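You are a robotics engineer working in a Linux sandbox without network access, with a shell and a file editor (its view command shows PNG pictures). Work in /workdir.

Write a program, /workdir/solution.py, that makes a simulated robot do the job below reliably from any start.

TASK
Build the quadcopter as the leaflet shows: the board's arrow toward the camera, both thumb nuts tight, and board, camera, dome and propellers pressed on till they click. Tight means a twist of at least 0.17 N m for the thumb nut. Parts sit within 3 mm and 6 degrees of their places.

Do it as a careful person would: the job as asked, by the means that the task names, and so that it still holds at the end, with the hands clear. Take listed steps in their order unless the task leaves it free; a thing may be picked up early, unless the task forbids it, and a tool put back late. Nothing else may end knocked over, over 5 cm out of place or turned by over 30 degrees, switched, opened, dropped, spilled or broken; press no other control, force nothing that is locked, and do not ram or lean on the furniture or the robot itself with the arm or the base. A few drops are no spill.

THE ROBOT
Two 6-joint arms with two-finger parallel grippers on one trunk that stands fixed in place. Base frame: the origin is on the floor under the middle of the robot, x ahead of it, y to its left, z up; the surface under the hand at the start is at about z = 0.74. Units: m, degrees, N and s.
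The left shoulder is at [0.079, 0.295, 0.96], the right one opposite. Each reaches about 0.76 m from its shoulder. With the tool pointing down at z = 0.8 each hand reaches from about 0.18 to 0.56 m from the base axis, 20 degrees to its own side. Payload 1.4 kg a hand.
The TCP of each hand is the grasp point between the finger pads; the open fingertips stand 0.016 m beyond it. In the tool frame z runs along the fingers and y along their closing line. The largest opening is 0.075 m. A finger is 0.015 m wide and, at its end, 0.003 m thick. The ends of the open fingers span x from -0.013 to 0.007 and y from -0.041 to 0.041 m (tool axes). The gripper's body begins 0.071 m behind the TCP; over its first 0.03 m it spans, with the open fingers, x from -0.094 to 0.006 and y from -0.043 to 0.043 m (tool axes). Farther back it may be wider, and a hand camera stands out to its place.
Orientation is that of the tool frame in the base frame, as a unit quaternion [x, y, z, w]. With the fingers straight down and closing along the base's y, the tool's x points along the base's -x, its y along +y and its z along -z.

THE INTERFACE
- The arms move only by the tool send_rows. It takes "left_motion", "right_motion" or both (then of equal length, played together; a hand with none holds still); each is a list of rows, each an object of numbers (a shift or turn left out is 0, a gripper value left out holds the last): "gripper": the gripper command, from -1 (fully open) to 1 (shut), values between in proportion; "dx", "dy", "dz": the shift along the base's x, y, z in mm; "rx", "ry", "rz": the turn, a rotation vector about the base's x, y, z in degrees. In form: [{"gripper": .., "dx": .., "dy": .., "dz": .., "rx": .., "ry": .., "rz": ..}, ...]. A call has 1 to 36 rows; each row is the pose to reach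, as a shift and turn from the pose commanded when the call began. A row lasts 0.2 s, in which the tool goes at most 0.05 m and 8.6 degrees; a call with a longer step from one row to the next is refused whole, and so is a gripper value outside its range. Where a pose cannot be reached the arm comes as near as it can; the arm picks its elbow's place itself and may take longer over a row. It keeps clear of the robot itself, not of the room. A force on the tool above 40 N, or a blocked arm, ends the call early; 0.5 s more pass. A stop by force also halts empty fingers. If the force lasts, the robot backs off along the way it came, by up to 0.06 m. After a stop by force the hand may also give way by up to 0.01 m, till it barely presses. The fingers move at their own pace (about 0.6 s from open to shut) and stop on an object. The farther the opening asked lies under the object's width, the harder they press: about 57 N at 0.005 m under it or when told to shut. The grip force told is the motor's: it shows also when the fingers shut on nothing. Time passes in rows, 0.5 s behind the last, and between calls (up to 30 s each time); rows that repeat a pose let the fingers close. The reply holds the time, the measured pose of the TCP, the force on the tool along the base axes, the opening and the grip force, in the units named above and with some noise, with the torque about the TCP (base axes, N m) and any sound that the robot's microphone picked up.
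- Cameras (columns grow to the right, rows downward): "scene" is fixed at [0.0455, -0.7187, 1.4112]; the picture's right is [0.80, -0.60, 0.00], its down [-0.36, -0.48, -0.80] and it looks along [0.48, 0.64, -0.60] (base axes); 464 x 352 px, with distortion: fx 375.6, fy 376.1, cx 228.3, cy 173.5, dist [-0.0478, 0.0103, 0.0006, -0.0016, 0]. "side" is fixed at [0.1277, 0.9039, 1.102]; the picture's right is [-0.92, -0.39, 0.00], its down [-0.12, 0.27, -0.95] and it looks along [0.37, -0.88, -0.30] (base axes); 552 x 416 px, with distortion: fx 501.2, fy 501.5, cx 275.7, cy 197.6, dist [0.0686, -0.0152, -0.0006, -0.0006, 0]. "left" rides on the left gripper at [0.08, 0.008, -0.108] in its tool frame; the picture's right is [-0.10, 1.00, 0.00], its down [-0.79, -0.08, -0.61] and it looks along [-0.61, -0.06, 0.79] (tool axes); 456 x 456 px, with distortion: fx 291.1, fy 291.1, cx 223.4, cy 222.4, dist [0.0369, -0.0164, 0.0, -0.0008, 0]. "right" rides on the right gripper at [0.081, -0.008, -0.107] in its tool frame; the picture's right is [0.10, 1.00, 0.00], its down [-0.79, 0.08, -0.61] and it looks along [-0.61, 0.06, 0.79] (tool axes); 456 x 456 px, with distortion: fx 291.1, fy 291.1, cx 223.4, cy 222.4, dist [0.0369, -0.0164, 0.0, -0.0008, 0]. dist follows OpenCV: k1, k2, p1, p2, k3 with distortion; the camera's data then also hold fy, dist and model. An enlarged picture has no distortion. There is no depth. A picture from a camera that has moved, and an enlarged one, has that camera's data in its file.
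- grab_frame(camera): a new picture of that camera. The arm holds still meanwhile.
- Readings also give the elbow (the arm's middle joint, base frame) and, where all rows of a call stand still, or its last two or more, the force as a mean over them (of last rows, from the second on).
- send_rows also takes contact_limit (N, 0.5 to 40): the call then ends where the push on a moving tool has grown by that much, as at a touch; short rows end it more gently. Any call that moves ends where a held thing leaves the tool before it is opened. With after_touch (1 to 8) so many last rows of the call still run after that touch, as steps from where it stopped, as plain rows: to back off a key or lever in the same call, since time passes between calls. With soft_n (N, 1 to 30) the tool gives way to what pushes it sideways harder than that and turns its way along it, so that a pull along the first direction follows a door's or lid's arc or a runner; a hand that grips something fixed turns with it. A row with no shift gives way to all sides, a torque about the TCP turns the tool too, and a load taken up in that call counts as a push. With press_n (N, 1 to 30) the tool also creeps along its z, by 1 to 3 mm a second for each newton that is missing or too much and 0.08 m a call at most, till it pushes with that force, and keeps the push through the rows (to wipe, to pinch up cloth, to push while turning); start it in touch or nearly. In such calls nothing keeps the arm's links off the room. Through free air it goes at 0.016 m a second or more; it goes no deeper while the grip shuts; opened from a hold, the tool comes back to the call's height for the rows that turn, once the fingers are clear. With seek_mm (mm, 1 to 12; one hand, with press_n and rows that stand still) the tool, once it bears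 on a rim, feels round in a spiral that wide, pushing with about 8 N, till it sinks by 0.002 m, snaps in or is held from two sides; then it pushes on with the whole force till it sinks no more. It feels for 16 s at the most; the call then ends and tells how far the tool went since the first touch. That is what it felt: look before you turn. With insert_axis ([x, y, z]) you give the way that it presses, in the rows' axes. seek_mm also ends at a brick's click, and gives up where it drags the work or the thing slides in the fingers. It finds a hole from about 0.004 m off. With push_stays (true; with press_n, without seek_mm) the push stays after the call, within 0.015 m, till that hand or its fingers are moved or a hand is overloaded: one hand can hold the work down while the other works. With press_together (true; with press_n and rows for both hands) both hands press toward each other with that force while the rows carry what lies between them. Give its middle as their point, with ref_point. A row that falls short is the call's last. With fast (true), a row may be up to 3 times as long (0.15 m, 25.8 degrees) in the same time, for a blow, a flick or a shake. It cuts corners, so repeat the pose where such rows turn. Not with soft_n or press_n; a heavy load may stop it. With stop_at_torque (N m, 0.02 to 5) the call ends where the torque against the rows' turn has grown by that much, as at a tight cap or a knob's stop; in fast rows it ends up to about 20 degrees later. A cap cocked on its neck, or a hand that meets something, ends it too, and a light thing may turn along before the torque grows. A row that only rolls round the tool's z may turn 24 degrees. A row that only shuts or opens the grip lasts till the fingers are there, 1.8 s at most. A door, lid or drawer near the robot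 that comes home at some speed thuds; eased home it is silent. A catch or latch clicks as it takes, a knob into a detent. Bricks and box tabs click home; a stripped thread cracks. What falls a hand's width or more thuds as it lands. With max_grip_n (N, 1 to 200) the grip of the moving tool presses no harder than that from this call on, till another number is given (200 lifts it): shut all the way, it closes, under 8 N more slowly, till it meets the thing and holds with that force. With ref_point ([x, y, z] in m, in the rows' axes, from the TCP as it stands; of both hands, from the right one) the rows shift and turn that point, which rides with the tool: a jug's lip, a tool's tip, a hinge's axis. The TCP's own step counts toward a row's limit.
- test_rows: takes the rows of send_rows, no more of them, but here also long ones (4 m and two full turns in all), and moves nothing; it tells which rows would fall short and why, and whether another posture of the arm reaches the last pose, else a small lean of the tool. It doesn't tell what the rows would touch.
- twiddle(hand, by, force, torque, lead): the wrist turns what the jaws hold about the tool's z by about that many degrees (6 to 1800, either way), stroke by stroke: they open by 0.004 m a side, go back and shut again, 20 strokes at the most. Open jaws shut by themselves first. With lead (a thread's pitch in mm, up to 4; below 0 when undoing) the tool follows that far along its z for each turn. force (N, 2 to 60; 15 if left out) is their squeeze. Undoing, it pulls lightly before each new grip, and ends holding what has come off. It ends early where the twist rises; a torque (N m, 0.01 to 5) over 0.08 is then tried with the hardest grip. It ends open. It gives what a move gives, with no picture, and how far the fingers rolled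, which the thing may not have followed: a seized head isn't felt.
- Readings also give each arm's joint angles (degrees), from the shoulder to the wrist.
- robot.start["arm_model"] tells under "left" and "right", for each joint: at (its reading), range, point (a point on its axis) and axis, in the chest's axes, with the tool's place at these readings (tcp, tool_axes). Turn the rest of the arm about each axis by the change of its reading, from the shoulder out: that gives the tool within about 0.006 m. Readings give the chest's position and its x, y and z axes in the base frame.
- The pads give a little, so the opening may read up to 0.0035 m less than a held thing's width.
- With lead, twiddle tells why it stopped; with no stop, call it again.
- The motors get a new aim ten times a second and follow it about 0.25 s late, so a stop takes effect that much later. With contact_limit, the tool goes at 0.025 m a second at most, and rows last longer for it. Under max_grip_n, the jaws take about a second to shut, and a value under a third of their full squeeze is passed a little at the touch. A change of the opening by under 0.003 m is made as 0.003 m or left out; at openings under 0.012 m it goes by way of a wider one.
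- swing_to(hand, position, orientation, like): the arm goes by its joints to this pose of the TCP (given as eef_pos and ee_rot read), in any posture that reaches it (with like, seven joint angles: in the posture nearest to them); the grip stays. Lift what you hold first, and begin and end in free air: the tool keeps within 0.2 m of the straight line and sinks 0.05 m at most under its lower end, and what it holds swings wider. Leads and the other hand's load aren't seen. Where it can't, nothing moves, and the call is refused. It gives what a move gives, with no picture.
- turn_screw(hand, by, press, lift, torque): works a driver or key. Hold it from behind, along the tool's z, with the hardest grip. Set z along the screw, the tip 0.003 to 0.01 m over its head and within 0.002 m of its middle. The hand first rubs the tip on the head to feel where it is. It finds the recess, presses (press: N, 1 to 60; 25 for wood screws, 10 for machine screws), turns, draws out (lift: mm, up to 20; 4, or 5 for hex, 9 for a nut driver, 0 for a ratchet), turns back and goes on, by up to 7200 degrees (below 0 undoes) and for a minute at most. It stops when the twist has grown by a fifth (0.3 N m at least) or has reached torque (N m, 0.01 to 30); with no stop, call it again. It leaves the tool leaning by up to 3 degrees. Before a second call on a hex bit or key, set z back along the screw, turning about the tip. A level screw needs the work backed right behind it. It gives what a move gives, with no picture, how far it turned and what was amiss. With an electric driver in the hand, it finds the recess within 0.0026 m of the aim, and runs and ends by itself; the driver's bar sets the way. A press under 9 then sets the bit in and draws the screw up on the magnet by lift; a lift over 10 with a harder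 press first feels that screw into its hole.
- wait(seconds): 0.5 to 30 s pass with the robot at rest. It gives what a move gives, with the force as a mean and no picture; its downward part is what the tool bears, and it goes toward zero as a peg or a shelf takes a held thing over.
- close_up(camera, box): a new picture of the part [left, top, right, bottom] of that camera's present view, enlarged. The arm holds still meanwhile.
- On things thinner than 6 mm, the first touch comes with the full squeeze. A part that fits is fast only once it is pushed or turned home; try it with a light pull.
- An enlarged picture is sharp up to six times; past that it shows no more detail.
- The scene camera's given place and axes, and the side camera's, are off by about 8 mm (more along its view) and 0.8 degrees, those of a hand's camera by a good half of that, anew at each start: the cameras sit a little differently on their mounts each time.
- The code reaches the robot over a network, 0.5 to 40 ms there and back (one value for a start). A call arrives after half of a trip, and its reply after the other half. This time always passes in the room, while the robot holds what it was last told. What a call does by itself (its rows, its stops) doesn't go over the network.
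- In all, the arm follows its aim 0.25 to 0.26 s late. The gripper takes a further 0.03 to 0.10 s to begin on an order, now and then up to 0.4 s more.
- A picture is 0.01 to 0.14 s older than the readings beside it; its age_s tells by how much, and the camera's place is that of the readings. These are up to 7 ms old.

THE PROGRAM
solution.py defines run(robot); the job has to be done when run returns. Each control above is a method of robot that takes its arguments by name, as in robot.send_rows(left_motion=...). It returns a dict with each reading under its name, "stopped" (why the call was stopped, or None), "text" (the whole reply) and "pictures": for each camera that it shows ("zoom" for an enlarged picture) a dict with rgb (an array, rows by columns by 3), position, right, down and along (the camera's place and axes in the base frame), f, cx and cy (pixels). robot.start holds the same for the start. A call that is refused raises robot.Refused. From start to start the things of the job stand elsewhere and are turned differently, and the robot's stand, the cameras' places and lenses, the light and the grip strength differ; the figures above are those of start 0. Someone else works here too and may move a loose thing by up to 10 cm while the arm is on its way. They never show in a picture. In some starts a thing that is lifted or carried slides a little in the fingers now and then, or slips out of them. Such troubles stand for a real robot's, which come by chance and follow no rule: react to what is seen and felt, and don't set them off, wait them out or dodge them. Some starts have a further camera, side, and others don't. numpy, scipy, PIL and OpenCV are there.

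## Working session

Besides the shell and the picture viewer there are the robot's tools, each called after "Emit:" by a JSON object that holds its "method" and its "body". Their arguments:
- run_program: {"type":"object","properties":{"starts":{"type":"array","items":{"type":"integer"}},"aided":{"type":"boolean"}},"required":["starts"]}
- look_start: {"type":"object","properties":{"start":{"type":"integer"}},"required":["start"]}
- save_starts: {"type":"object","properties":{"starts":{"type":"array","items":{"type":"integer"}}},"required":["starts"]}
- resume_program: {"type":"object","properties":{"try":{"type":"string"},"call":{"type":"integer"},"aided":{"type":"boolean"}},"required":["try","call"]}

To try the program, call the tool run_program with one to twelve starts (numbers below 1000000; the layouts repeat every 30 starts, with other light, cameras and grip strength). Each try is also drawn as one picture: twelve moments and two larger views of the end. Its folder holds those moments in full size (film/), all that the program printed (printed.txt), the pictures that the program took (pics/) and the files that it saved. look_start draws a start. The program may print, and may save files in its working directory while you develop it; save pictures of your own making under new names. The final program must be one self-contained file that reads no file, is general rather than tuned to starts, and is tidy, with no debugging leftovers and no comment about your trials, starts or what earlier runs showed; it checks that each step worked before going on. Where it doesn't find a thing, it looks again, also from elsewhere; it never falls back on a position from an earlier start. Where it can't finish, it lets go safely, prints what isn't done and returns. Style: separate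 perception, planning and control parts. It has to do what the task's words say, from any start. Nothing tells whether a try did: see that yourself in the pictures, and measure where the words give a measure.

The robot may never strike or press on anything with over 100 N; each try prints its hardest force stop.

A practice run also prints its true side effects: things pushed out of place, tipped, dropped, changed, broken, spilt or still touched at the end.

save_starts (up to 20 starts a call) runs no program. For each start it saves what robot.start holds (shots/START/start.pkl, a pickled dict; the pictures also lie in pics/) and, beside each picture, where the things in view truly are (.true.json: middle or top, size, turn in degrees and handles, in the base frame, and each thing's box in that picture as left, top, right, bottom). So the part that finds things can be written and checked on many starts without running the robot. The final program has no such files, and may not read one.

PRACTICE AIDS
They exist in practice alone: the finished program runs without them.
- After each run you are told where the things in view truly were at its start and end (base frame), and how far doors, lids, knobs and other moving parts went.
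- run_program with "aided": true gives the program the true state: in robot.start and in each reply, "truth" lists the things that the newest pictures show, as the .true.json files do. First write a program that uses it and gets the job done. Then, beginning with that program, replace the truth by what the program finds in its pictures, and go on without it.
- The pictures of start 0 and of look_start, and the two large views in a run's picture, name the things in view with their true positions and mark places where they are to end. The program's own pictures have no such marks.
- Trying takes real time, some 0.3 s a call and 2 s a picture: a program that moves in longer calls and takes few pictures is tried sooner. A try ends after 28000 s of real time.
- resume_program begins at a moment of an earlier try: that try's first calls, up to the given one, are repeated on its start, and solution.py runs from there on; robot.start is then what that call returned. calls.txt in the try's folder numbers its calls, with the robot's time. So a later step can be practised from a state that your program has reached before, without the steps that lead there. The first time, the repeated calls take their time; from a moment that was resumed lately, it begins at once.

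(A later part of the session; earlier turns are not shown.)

```bash
cd /workdir && ls && ls runs | tail -20 && wc -l src/*.py && cat dev/sum.sh && dev/sum.sh 044 | head -100
```

```text
dev
pics
runs
shots
solution.py
src
start0
v
042_start128
042_start129
042_start135
042_start140
042_start143
042_start144
042_start146
043_start146
044_start136
044_start137
044_start141
044_start150
044_start151
044_start152
044_start154
044_start155
044_start157
044_start160
044_start173
044_start176
   110 src/a_geom.py
   172 src/b_solid.py
   122 src/c_parts.py
   179 src/d_fit.py
   124 src/e_kin.py
   110 src/f_belief.py
   316 src/g_scene.py
   465 src/h_plan.py
   156 src/i_hand.py
   523 src/j_job.py
     8 src/k_run.py
  2285 total
#!/bin/bash
# sum.sh RUN : setbacks, rakes etc. of each try
for d in /workdir/runs/$1_*; do echo "$(basename $d): $(grep -E "SETBACK|RAKED|SHOVE|LOST|left the tool" $d/log.txt | awk '{ if ($3=="SETBACK") {s=$1":"; for(i=5;i<=NF;i++) s=s" "$i; printf "[%s] ",s} else if ($3=="rows") printf "%s:LEFT ",$1; else printf "%s:%s-%s ",$1,$3,$5 }' | cut -c1-${W:-600})"; done
044_start136: 32:LOST-arm 139:LOST-arm 183:LOST-board [183: green board is not where it was] 969:LEFT 
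044_start137: 287:LEFT [287: left hand was stopped] [339: grey hub is not where it was] [345: grey hub is not where it was] [351: grey hub is not where it was] [357: grey hub is not where it was] [363: grey hub is not where it was] [369: grey hub is not where it was] [375: grey hub is not where it was] [381: grey hub is not where it was] [387: grey hub is not where it was] 
044_start141: 86:LEFT [86: left hand was stopped] 187:LEFT [187: left hand was stopped] 893:LOST-dome 1040:LOST-prop [1040: orange prop is not where it was] 
044_start150: 166:LOST-arm [825: yellow guard does not go in] 890:LEFT [890: left hand was stopped] 1027:LEFT 
044_start151: 849:LOST-guard [849: yellow guard is not where it was] 854:LOST-guard [854: yellow guard is not where it was] 862:LOST-guard [862: yellow guard is not where it was] [872: teal battery does not lie as planned] [876: yellow guard does not lie as planned] 
044_start152: 999:RAKED-battery 
044_start154: [72: purple nut is not held as it should be] 152:LOST-arm [153: white arm is not where it was] 
044_start155: 
044_start157: 819:LOST-guard [820: yellow guard is not where it was] [910: yellow guard does not go in] 1101:LOST-prop [1101: blue prop is not where it was] 1120:RAKED-prop 1134:RAKED-prop 1196:RAKED-battery 1253:RAKED-dome 
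044_start160: 
044_start173: [332: red arm is not home in its seat] [366: red arm is not home in its seat] 391:LOST-arm [400: red arm is not home in its seat] [440: red arm is not to be found] [473: red arm is not home in its seat] [512: red arm is not home in its seat] 517:LOST-arm [517: red arm is not where it was] [561: red arm is not to be found] [603: red arm is not to be found] [645: red arm is not to be found] 
044_start176: 803:RAKED-guard 816:RAKED-guard 
```

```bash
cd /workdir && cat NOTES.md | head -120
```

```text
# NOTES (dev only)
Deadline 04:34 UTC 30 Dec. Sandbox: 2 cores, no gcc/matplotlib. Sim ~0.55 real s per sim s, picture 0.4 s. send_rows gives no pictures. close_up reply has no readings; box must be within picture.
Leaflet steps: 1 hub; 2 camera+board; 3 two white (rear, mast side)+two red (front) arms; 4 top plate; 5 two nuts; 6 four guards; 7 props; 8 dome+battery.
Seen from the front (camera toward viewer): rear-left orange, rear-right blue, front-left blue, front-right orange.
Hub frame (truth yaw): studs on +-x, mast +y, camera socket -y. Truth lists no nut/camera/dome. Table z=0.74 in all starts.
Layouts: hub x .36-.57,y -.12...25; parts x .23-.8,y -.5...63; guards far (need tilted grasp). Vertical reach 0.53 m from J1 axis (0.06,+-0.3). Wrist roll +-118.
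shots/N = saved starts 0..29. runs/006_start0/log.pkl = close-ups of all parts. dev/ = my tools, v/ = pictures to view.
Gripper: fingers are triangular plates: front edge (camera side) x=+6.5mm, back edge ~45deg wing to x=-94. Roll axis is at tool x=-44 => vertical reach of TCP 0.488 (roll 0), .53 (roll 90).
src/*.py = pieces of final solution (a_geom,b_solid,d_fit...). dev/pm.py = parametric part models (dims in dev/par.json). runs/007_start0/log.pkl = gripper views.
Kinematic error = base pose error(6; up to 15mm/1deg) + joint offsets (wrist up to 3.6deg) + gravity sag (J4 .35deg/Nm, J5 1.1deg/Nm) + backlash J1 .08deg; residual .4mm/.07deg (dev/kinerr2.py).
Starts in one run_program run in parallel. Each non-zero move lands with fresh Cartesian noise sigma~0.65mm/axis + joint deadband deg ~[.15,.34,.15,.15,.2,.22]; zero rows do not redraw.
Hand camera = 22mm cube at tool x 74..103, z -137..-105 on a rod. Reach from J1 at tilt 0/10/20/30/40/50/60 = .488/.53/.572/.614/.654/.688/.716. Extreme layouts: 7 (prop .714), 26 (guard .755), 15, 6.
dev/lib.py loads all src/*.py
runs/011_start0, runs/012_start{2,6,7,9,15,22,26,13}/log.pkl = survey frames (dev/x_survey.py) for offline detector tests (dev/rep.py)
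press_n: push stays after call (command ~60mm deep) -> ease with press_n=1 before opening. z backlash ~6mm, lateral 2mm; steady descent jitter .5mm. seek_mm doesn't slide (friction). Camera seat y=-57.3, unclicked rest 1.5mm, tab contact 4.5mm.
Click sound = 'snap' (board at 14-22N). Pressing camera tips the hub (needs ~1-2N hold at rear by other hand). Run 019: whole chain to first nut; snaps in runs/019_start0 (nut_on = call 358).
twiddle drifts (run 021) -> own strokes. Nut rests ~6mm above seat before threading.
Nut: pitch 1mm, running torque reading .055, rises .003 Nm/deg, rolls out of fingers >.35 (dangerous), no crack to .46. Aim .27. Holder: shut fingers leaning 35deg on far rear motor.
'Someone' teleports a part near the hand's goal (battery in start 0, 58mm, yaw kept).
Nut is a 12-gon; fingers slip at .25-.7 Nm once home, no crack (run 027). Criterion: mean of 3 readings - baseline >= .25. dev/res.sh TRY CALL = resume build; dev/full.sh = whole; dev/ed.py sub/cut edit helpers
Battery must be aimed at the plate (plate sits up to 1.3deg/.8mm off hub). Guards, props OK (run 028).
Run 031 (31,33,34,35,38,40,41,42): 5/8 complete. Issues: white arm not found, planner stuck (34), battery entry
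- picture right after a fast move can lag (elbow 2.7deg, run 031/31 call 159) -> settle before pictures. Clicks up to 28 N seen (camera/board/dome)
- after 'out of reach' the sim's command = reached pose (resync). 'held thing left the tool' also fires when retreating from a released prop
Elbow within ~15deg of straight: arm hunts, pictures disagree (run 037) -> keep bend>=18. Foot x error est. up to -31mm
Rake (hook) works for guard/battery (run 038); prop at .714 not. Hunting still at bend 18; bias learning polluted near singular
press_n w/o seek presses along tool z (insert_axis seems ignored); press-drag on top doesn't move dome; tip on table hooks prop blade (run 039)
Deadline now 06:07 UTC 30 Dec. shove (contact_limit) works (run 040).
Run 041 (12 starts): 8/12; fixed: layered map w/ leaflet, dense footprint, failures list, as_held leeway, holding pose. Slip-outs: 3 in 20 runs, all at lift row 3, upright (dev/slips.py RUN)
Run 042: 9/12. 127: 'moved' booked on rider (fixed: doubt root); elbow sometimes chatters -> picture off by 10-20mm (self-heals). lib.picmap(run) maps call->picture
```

```bash
cd /workdir && cat src/j_job.py src/k_run.py
```

```text
# ======================================================================================
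# Control: moving over the table, searching, and moving parts about
# ======================================================================================

# Where a hand looks from (x, y to its own side, z, heading to its own side, tilt); the first is where it rests.
STATIONS = [(0.27, 0.42, 0.97, 15, 0), (0.28, 0.12, 0.97, -15, 0), (0.46, 0.16, 0.94, -15, 8),
            (0.47, 0.4, 0.94, 10, 8), (0.33, 0.2, 0.93, -95, 0), (0.56, 0.28, 0.93, 0, 22), (0.55, 0.1, 0.93, -20, 25),
            (0.4, 0.3, 0.95, 0, 0)]
# The height over the table above which nothing of the kit stands.
CARRY = 0.085


class Setback(Exception):
    """A step went wrong; it may be tried again."""


def station(hand, index):
    """The pose of a station, drawn in as far as the arm's reach asks."""
    x, y, z, heading, tilt = STATIONS[index]
    poses = [aimed((x - back, y * hand.side, z), heading * hand.side, tilt) for back in np.arange(0, 0.08, 0.01)]
    return next((T for T in poses if hand.gauge.margin(T) > 8), max(poses, key=hand.gauge.margin))


class Handler:
    """Brings the hands to places, looks for parts, picks them up and sets them down."""

    def __init__(self, robot):
        self.hands = [Hand(robot, name) for name in HANDS]
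        self.scene, self.planner = Scene(self.hands), None

    def other(self, hand):
        return self.hands[1] if hand is self.hands[0] else self.hands[0]

    @staticmethod
    def lowest(hand, T):
        """The height over the table of the lowest point of the gripper or of what it holds, with the tool at T."""
        load = [] if hand.held is None else [apply(hand.held.local, hand.held.model.corners)]
        return apply(T, np.vstack([GRIPPER_POINTS + GRIPPER_SLIDES * hand.opening, *load]))[:, 2].min() - TABLE

    def above(self, hand, T, height=CARRY):
        return raised(T, max(0.0, height - self.lowest(hand, T)))

    @staticmethod
    def go(hand, goal, **options):
        if not hand.line(goal, **options):
            raise Setback(f'the {hand.name} hand was stopped')

    def go_exactly(self, hand, goal):
        """Goes slowly to a pose, and makes up for what the hand then falls short of it or overshoots."""
        aim = goal
        for attempt in range(5):
            self.go(hand, aim, step=0.012, free=attempt == 0)
            miss = goal[:3, 3] - hand.T[:3, 3]
            log('take error', twist_of(inv(goal) @ hand.T) / U)
            if length(miss) < 2.3 * MM:
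                return
            aim = pose(None, np.clip(0.6 * miss, -3 * MM, 3 * MM)) @ aim
        if length(miss) > 5 * MM:
            raise Setback(f'something is in the way of the {hand.name} hand')

    def rise(self, hand):
        if self.lowest(hand, hand.T) < CARRY - 0.01:
            self.go(hand, self.above(hand, hand.T), free=False)

    def travel(self, hand, goal, opening=None):
        """Rises, if need be, and goes over everything to a pose."""
        self.rise(hand)
        hand.get_in_step()
        if not hand.follow([self.above(hand, T) for T in hand.sweep(self.above(hand, goal))], opening=opening):
            raise Setback(f'the {hand.name} hand was stopped on its way')

    def rest(self, hand):
        if length(hand.T[:2, 3] - station(hand, 0)[:2, 3]) > 0.03:
            self.travel(hand, station(hand, 0), None if hand.held else WIDE)

    def look_from(self, hand, T):
        self.rest(self.other(hand))
        self.travel(hand, T, WIDE)
        self.scene.look(hand)

    def survey(self):
        """Calibrates both cameras and looks over the table."""
        for hand in self.hands:
            self.rest(self.other(hand))
            for index in (2, 7, 3):
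                self.travel(hand, station(hand, index), WIDE)
                if self.scene.calibrate(hand):
                    break
            for index in (2, 6, 1, 4, 0, 3, 5):
                self.look_from(hand, station(hand, index))
        for part in self.scene.parts:
            if part.state == 'unseen':
                self.search(part)
        self.scene.map_table()
        self.planner = Planner(self.scene)

    def viewpoints(self, spot):
        """Hands and their poses that show a spot from various sides."""
        for swing, hand in itertools.product((0, 50, -50), sorted(self.hands, key=lambda h: -h.side * spot[1])):
            heading = math.degrees(math.atan2(*(spot - hand.linkage.foot)[1::-1])) + swing
            poses = (aimed(spot, heading, tilt) @ place(0.022, 0, -0.175) for tilt in range(0, 50, 10))
            yield from itertools.islice(((hand, T) for T in poses if hand.gauge.margin(T) > 6), 1)

    def search(self, part):
        """Looks for a missing part where it seemed to show, where it was last, and then everywhere."""
        def missing():
            return len(self.scene.those('unseen', part.kind, part.colour))

        before, visited = missing(), []
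        views = [] if part.local is None else list(itertools.islice(self.viewpoints(part.middle), 3))
        views += [(hand, station(hand, index)) for hand in self.hands for index in (2, 6, 5, 3, 7, 1, 4, 0)]
        while views and missing() >= before:
            spot = self.scene.hint(part, visited)
            if spot is not None and len(visited) < 6:
                visited.append(spot)
                views[:0] = itertools.islice(self.viewpoints(spot), 2)
            self.look_from(*views.pop(0))
        part.sought = missing() >= before

    def approach(self, move, opening):
        """Comes down to a part, looking again on the way."""
        hand, part, planned = move.hand, move.part, move.part.T
        self.rest(self.other(hand))
        self.travel(hand, planned @ move.tool, opening)
        self.scene.look(hand)
        if part.root.state == 'unseen' or not self.scene.inspect(hand, part):
            raise Setback(f'the {part} is not where it was')
        if length(part.T[:3, 3] - planned[:3, 3]) > 0.012 or not self.planner.can_take(move):
            raise Setback(f'the {part} does not lie as planned')
        top = apply(part.T, part.model.corners)[:, 2].max() - TABLE
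        self.go(hand, self.above(hand, part.T @ move.tool, top + 0.008))
        if not self.scene.inspect(hand, part):
            raise Setback(f'the {part} is not where it was')
        self.go_exactly(hand, part.T @ move.tool)

    def rake(self, move):
        """Draws a part nearer with the shut fingertips, and looks whether it came along."""
        hand, part = move.hand, move.part
        self.approach(move, 0)
        before, start = part.T, raised(part.T @ move.tool, -3 * MM)
        part.state, part.local = 'unseen', move.goal
        self.go(hand, start, free=False)
        self.go(hand, pose(None, move.stroke) @ start, step=0.005, free=False)
        self.go(hand, pose(None, -0.005 * unit(move.stroke)) @ raised(hand.T, 0.012), free=False)
        self.search(part)
        log('RAKED', part, part.state, before[:2, 3] * 100, yaw_of(before), part.T[:2, 3] * 100, yaw_of(part.T), move.goal[:2, 3] * 100, yaw_of(move.goal))
        if length(part.T[:3, 3] - before[:3, 3]) < 8 * MM:
            raise Setback(f'the {part} did not come along')

    def grip(self, move):
        """Shuts the fingers on a part, and checks by their opening that they have it."""
        hand, part = move.hand, move.part
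        self.approach(move, move.width + 2 * TAKE_GAP)
        hand.set_opening(0)
        log('gripped', part, hand.opening / MM, move.width / MM)
        if not -0.005 < hand.opening - move.width < 0.003:
            hand.set_opening(move.width + 2 * TAKE_GAP)
            self.scene.belief.doubt(part.root, 5, 5)
            raise Setback(f'the fingers missed the {part}')

    def take(self, move):
        hand, part = move.hand, move.part
        self.grip(move)
        local = inv(hand.T) @ part.T
        local[1, 3] -= (local @ move.tool)[1, 3]
        part.state, part.parent, part.local = 'held', hand, local
        hand.held, hand.taken, hand.width = part, local, hand.opening
        self.go(hand, self.above(hand, hand.T))
        self.check_held(hand)

    def check_held(self, hand, target=None):
        """Sees how the part lies in the fingers, and where the target is."""
        if not hand.holding or not self.scene.inspect_held(hand):
            raise Setback(f'the {hand.held} is not held as it should be')
        if target is not None and not self.scene.inspect_target(hand, target):
            raise Setback(f'the {target} is not where it was')

    def let_go(self, hand, parent=None):
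        part, T = hand.held, hand.held.T
        hand.set_opening(hand.opening + 2 * LEAVE_GAP + 2 * MM)
        hand.held, part.parent, part.state = None, parent, 'mounted' if parent else 'loose'
        part.local = place(*T[:2, 3], TABLE, yaw_of(T)) if parent is None else inv(parent.T) @ T
        self.scene.belief.forget(part, 2, 3)

    def bring(self, move, goal):
        """Carries the held part over a goal, and checks that there still is room."""
        hand = move.hand
        self.rest(self.other(hand))
        self.travel(hand, goal() @ move.tool)
        self.scene.look(hand)
        self.check_held(hand)
        if self.scene.hub.state == 'unseen' or not self.planner.can_leave(move, goal()):
            raise Setback(f'there is no room for the {move.part}')

    def set_down(self, move):
        hand = move.hand
        self.bring(move, lambda: move.goal)
        T = move.goal @ move.tool
        self.go(hand, raised(T, 0.01 - self.lowest(hand, T)))
        self.check_held(hand)
        self.go(hand, raised(T, -0.001 - self.lowest(hand, T)), step=0.005, free=False)
        log('DOWN', self.lowest(hand, hand.T) / MM)
        if self.lowest(hand, hand.T) > 6 * MM:
            raise Setback(f'something lies under the {move.part}')
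        self.let_go(hand)
        self.rise(hand)
        self.scene.look(hand)


# ======================================================================================
# Control: building
# ======================================================================================

# The twist beyond that of the running nut at which it counts as tight (N m); the margin is for the reading's noise.
TIGHT = 0.25
# The pushes that are tried in turn until a part clicks (N).
PUSHES, SHOVE = (15, 23, 30), 33
MOST_SETBACKS = 30


def on_nut(nut, heading):
    """The tool pose for turning a nut on its stud."""
    return aimed(nut.T[:3, 3] + (0, 0, 21.5 * MM), heading) @ place(2 * MM)


class Builder(Handler):
    """Fills the leaflet's seats in their order."""

    def __init__(self, robot):
        super().__init__(robot)
        self.steps = leaflet(self.scene.hub)
        self.running = {hand: [0.08] for hand in self.hands}
        self.troubles = (Setback, robot.Refused)

    def mount(self, move):
        """Puts the held part into its seat, clicks it home if it is of that kind, and checks it there."""
        hand, part, seat = move.hand, move.part, move.seat
        seat.local = seat.local @ inv(seat.T) @ move.goal
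        self.bring(move, lambda: seat.T)
        hand.clicked = False
        try:
            self.fit_in(hand, seat)
        except self.troubles:
            # A part that has clicked, or has slipped out over its seat, is looked for there.
            if hand.holding and not hand.clicked:
                raise
        self.let_go(hand, seat.parent)
        seat.part, seat.done = part, hand.clicked if part.kind in CLICKING else part.kind != 'nut'
        part.local = raised(seat.local, 0 if seat.done else seat.rest)
        self.scene.belief.forget(part, 0.7, 1.5)
        self.scene.belief.doubt(self.scene.hub, 1, 1)
        self.go(hand, raised(hand.T, 0.035), free=False)
        self.verify(hand, seat)

    def fit_in(self, hand, seat):
        """Sets the held part into its fit; if it is to click there and does not, it is lifted and set in anew."""
        for again in (False, True):
            if again:
                self.travel(hand, seat.T @ inv(hand.held.local))
                self.scene.belief.doubt(self.scene.hub, 1.5, 1)
            self.check_held(hand, seat.parent)
            self.lower(hand, seat, seat.entry + 0.02)
            self.scene.look(hand)
            self.check_held(hand, seat.parent)
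            self.insert(hand, seat)
            if seat.kind not in CLICKING or self.press_home(hand, seat, again):
                return
        hand.refused = True
        raise Setback(f'the {hand.held} does not click')

    def lower(self, hand, seat, height, step=0.02, free=True, aside=(0, 0)):
        """Brings the held part to a height over its seat, and a little aside; gives the height that it reached."""
        self.go(hand, pose(None, (*aside, height)) @ seat.T @ inv(hand.held.local), step=step, free=free)
        return hand.held.T[2, 3] - seat.T[2, 3]

    def insert(self, hand, seat):
        """Lets the held part down into its fit with light touches.

        Whenever it meets a rim it tries anew, allowing for how far it has landed off so far, and in a widening spiral.
        """
        part, height, inside, misses = hand.held, seat.entry, seat.rest + 1.6 * MM, []
        for attempt in range(14):
            radius, angle = (0.5 + 0.08 * attempt) * MM * (attempt > 2), 2.4 * attempt
            aside = radius * np.array([math.cos(angle), math.sin(angle)]) - np.sum(misses, axis=0) / (attempt + 0.7)
            height = self.lower(hand, seat, height + 4 * MM, 0.01, attempt == 0, aside)
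            self.check_held(hand, seat.parent)
            log('HOVER', part, twist_of(inv(seat.T) @ part.T) / U, aside / MM)
            while height > inside:
                aim = max(height - 10 * MM, seat.rest - 2.5 * MM)
                height = self.lower(hand, seat, aim, 0.004, False, aside * (height > seat.entry - 2 * MM))
                log('TAP', aim / MM, twist_of(inv(seat.T) @ part.T) / U)
                if height > aim + 3 * MM:
                    break
            self.scene.belief.doubt(self.scene.hub, 0.5, 0.5)
            self.check_held(hand, seat.parent)
            *miss, height = part.T[:3, 3] - seat.T[:3, 3]
            log('SEEN', part, twist_of(inv(seat.T) @ part.T) / U)
            if height <= inside and length(miss) < 2.5 * MM and tilt_of(inv(seat.T) @ part.T) < 4:
                return
            misses.append(np.clip(miss - aside, -4 * MM, 4 * MM))
            self.lower(hand, seat, height + 12 * MM, free=False)
        hand.refused = True
        raise Setback(f'the {part} does not go in')

    def press_home(self, hand, seat, hardest=True):
        """Pushes ever harder; true once it has clicked. The camera's socket overhangs, so there the hub is held down."""
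        holder = self.other(hand) if seat.kind == 'camera' else None
        if holder:
            self.hold_down(holder)
        for force in PUSHES:
            if not hand.clicked:
                hand.press(force)
                log('PRESS', force, hand.clicked, hand.reply[hand.name + '_mean force'], twist_of(inv(seat.T) @ hand.held.T) / U if hand.held else '')
        hand.ease()
        if hardest and not hand.clicked:
            hand.shove(SHOVE)
            log('SHOVE', hand.clicked, twist_of(inv(seat.T) @ hand.held.T) / U if hand.held else '')
        if holder:
            holder.ease()
            self.go(holder, raised(holder.T @ place(z=-0.09), 0.02), free=False)
        return hand.clicked

    def push_home(self, seat):
        """Pushes on a part that lies in its seat without having clicked, this time with the shut fingertips."""
        part, move = seat.part, self.planner.pushing(seat.part)
        if move is None:
            raise Setback(f'the {part} cannot be pushed')
        hand = move.hand
        self.rest(self.other(hand))
        self.travel(hand, part.T @ move.tool, 0)
        for height in (0.02, 0.003):
            self.scene.look(hand)
            if part.root.state == 'unseen' or not self.scene.inspect(hand, part.root):
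                raise Setback(f'the {part} is not where it was')
            self.go(hand, raised(part.T @ move.tool, height), step=0.012)
        hand.clicked = False
        seat.done = self.press_home(hand, seat)
        self.go(hand, raised(hand.T, 0.035), free=False)
        hand.set_opening(WIDE)
        if not seat.done:
            self.scene.look(hand)
            self.unseat(seat, self.scene.misfit(hand, part, seat.local))
        part.local = seat.local

    def unseat(self, seat, off):
        """Gives up a part that lies off its seat by a twist, or is not seen there, so that it is fetched anew."""
        part = seat.part
        part.local = seat.T if off is None else seat.T @ twist(off)
        part.state, part.parent, seat.part, seat.done = 'unseen' if off is None else 'loose', None, None, False
        self.scene.belief.forget(part, 3, 3)
        raise Setback(f'the {part} is not home in its seat')

    def hold_down(self, hand):
        """Presses the shut fingertips on the hub, across from the camera's socket."""
        hub, local = self.scene.hub, holding_down(hand)
        self.travel(hand, raised(hub.T @ local @ place(z=-0.09), 0.02), 0)
        self.scene.look(hand)
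        self.go(hand, raised(hub.T @ local @ place(z=-0.015), 0.015))
        self.scene.look(hand)
        self.go(hand, raised(hub.T @ local, 0.003), step=0.01)
        hand.press(4)
        log('HOLD', twist_of(inv(hub.T @ local) @ hand.T) / U)

    def verify(self, hand, seat):
        """Looks whether a part is in its seat; if it is not, it counts as loose or as missing again."""
        part, hub, views = seat.part, self.scene.hub, self.viewpoints(seat.T[:3, 3])
        self.scene.look(hand)
        off = self.scene.misfit(hand, part, seat.local)
        for hand, T in itertools.islice(views, 2):
            if off is None or not seat.is_filled(off):
                self.scene.belief.doubt(hub, 3, 3)
                self.look_from(hand, T)
                off = self.scene.misfit(hand, part, seat.local)
        if hub.state != 'unseen' and (off is None or not (seat.is_filled(off) or seat.kind in CLICKING and seat.done)):
            self.unseat(seat, off)

    def tighten(self, seat):
        """Runs a nut down its stud, stroke by stroke, while the other hand holds the frame by a far motor."""
        nut, hub = seat.part, self.scene.hub
        hand = self.hands[0] if seat.T[1, 3] > hub.T[1, 3] else self.hands[1]
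        hold = self.planner.steadying(self.other(hand), nut.T[:3, 3])
        if hold is None or hand.gauge.margin(on_nut(nut, 0)) < 4:
            raise Setback('the frame cannot be held while the nut is turned')
        log('HOLDER', hold.cost, hold.part.T[:2, 3], 180 - tilt_of(hold.tool), yaw_of(hold.part.T @ hold.tool @ pose(DOWN)))
        self.grip(hold)
        headings = [heading for heading in range(180, -181, -5) if hand.gauge.margin(on_nut(nut, heading)) > 3]
        self.travel(hand, on_nut(nut, headings[0]), NUT_OPENING)
        self.scene.belief.doubt(hub, 1.5, 1)
        self.scene.look(hand)
        self.go(hand, raised(on_nut(nut, headings[0]), 0.025))
        for _ in range(18):
            self.scene.belief.doubt(hub, 1, 0.7)
            self.scene.look(hand)
            off = self.scene.misfit(hand, nut, seat.local)
            if off is None or not seat.is_filled(off):
                break
            nut.local = raised(seat.local, max(off[2], 0))
            if self.stroke(hand, nut, headings[0], headings[-1], off[2]):
                seat.done = bool(off[2] < 2 * MM)
                break
        self.go(hand, raised(hand.T, 0.035), free=False)
        hold.hand.set_opening(hold.width + 2 * TAKE_GAP)
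        self.rise(hold.hand)
        self.scene.belief.doubt(hub, 3, 2)
        self.verify(hand, seat)
        if not seat.done:
            raise Setback('the nut is not tight')

    def stroke(self, hand, nut, first, last, height):
        """Turns a nut that is at a height over its seat from one heading toward another; true once it is tight."""
        def swing(start, end, free):
            headings = np.linspace(start, end, math.ceil(abs(end - start) / 8) + 1)[1:]
            if not hand.follow([on_nut(nut, heading) for heading in headings], free=free):
                raise Setback('the hand was stopped on the nut')

        if length(hand.T[:3, 3] - on_nut(nut, first)[:3, 3]) > 2 * MM:
            self.go(hand, on_nut(nut, first), step=0.012)
        hand.set_opening(0)
        heading, running, excess = first, np.median(self.running[hand]), [0, 0, 0]
        while heading > last and np.mean(excess[-3:]) < TIGHT:
            step = 110 if height > 2.5 * MM else 8 if max(excess[-2:]) > 0.1 or heading == first else 24
            swing(heading, max(heading - step, last), False)
            heading = max(heading - step, last)
            if hand.opening < 0.02:
                raise Setback('the nut slipped out of the fingers')
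            excess.append(hand.torque - running)
            if height > 1.5 * MM:
                self.running[hand].append(hand.torque)
            log('TURN', heading, running, excess[-1], hand.opening / MM, twist_of(inv(on_nut(nut, heading)) @ hand.T) / U)
        hand.set_opening(NUT_OPENING)
        if np.mean(excess[-3:]) >= TIGHT:
            return True
        swing(heading, first, True)
        return False

    def carry_out(self, move):
        """Makes a move; it stays among the planner's failures unless it comes to its end."""
        self.planner.failures.append(move)
        if move.stroke is not None:
            self.rake(move)
        else:
            if not move.hand.held:
                self.take(move)
            self.mount(move) if move.seat else self.set_down(move)
        self.planner.failures.pop()

    def left_to_do(self):
        return [[seat for seat in step if not seat.done] for step in self.steps if not all(s.done for s in step)]

    def advance(self):
        """Does the next thing that the job needs."""
        scene, planner, seats = self.scene, self.planner, self.left_to_do()[0]
        carrier = next((hand for hand in self.hands if hand.held), None)
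        wanted = [part for part in scene.those('unseen') if not part.sought or part is scene.hub
                  or any(str(seat) == str(part) and not scene.those('loose', seat.kind, seat.colour) for seat in seats)]
        placed = next((seat for seat in seats if seat.part), None)
        if wanted and not carrier:
            self.search(wanted[0])
            if wanted[0].sought:
                raise Setback(f'the {wanted[0]} is not to be found')
        elif placed and not carrier:
            self.tighten(placed) if placed.kind == 'nut' else self.push_home(placed)
        else:
            move = planner.onward(carrier, seats) if carrier else planner.next_move(seats)
            if move is None:
                for part in scene.those('loose', seats[0].kind):
                    part.state = 'unseen'
                raise Setback(f'no way is found to go on with the {seats[0]}')
            log('MOVE', move.part, move.hand.name, move.cost, 'tilt', 180 - tilt_of(move.tool), move.part.T[:2, 3] * 100, move.goal[:2, 3] * 100, yaw_of(move.goal), 'seat' if move.seat else 'aside')
            self.carry_out(move)

    def recover(self):
        """Frees both hands from what they press on or hold still, and notes whether a part was lost."""
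        for hand in self.hands:
            hand.ease()
            if hand.held and not hand.holding:
                part, hand.held = hand.held, None
                part.local, part.parent, part.state = place(*part.T[:2, 3], TABLE), None, 'unseen'
            elif hand.gripping and not hand.held:
                hand.set_opening(hand.opening + 2 * LEAVE_GAP)
        for hand in self.hands:
            if self.lowest(hand, hand.T) < CARRY - 0.01:
                hand.line(self.above(hand, hand.T), free=False)
        self.scene.belief.doubt(self.scene.hub, 3, 3)

    def put_away(self, hand):
        """Lays down what a hand still holds, on a free place or else gently on what is below it."""
        try:
            move = self.planner.aside(hand.held)
            if move:
                self.set_down(move)
        except Setback:
            self.recover()
        if hand.held:
            hand.line(raised(hand.T, -self.lowest(hand, hand.T) - 0.003), free=False, contact_limit=8)
            self.let_go(hand)

    def build(self):
        """Goes on, and recovers from setbacks, until the job is done or there have been too many of them."""
        setbacks, shaken = 0, False
        while self.left_to_do() and setbacks < MOST_SETBACKS:
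            try:
                if shaken:
                    shaken = False
                    self.recover()
                self.advance() if self.planner else self.survey()
            except self.troubles as trouble:
                print(f'Setback: {trouble}.')
                log('SETBACK', trouble)
                setbacks, shaken = setbacks + 1, True
            checkpoint(self, shaken)

    def finish(self):
        """Lets go of everything, takes the hands clear, and tells what is not done."""
        with contextlib.suppress(*self.troubles):
            self.recover()
        for hand in self.hands:
            with contextlib.suppress(*self.troubles):
                if hand.held:
                    self.put_away(hand)
                self.rest(hand)
        for seat in sum(self.left_to_do(), []):
            print(f'Not done: the {seat}.')


def run(robot):
    builder = Builder(robot)
    try:
        builder.build()
    finally:
        builder.finish()
```

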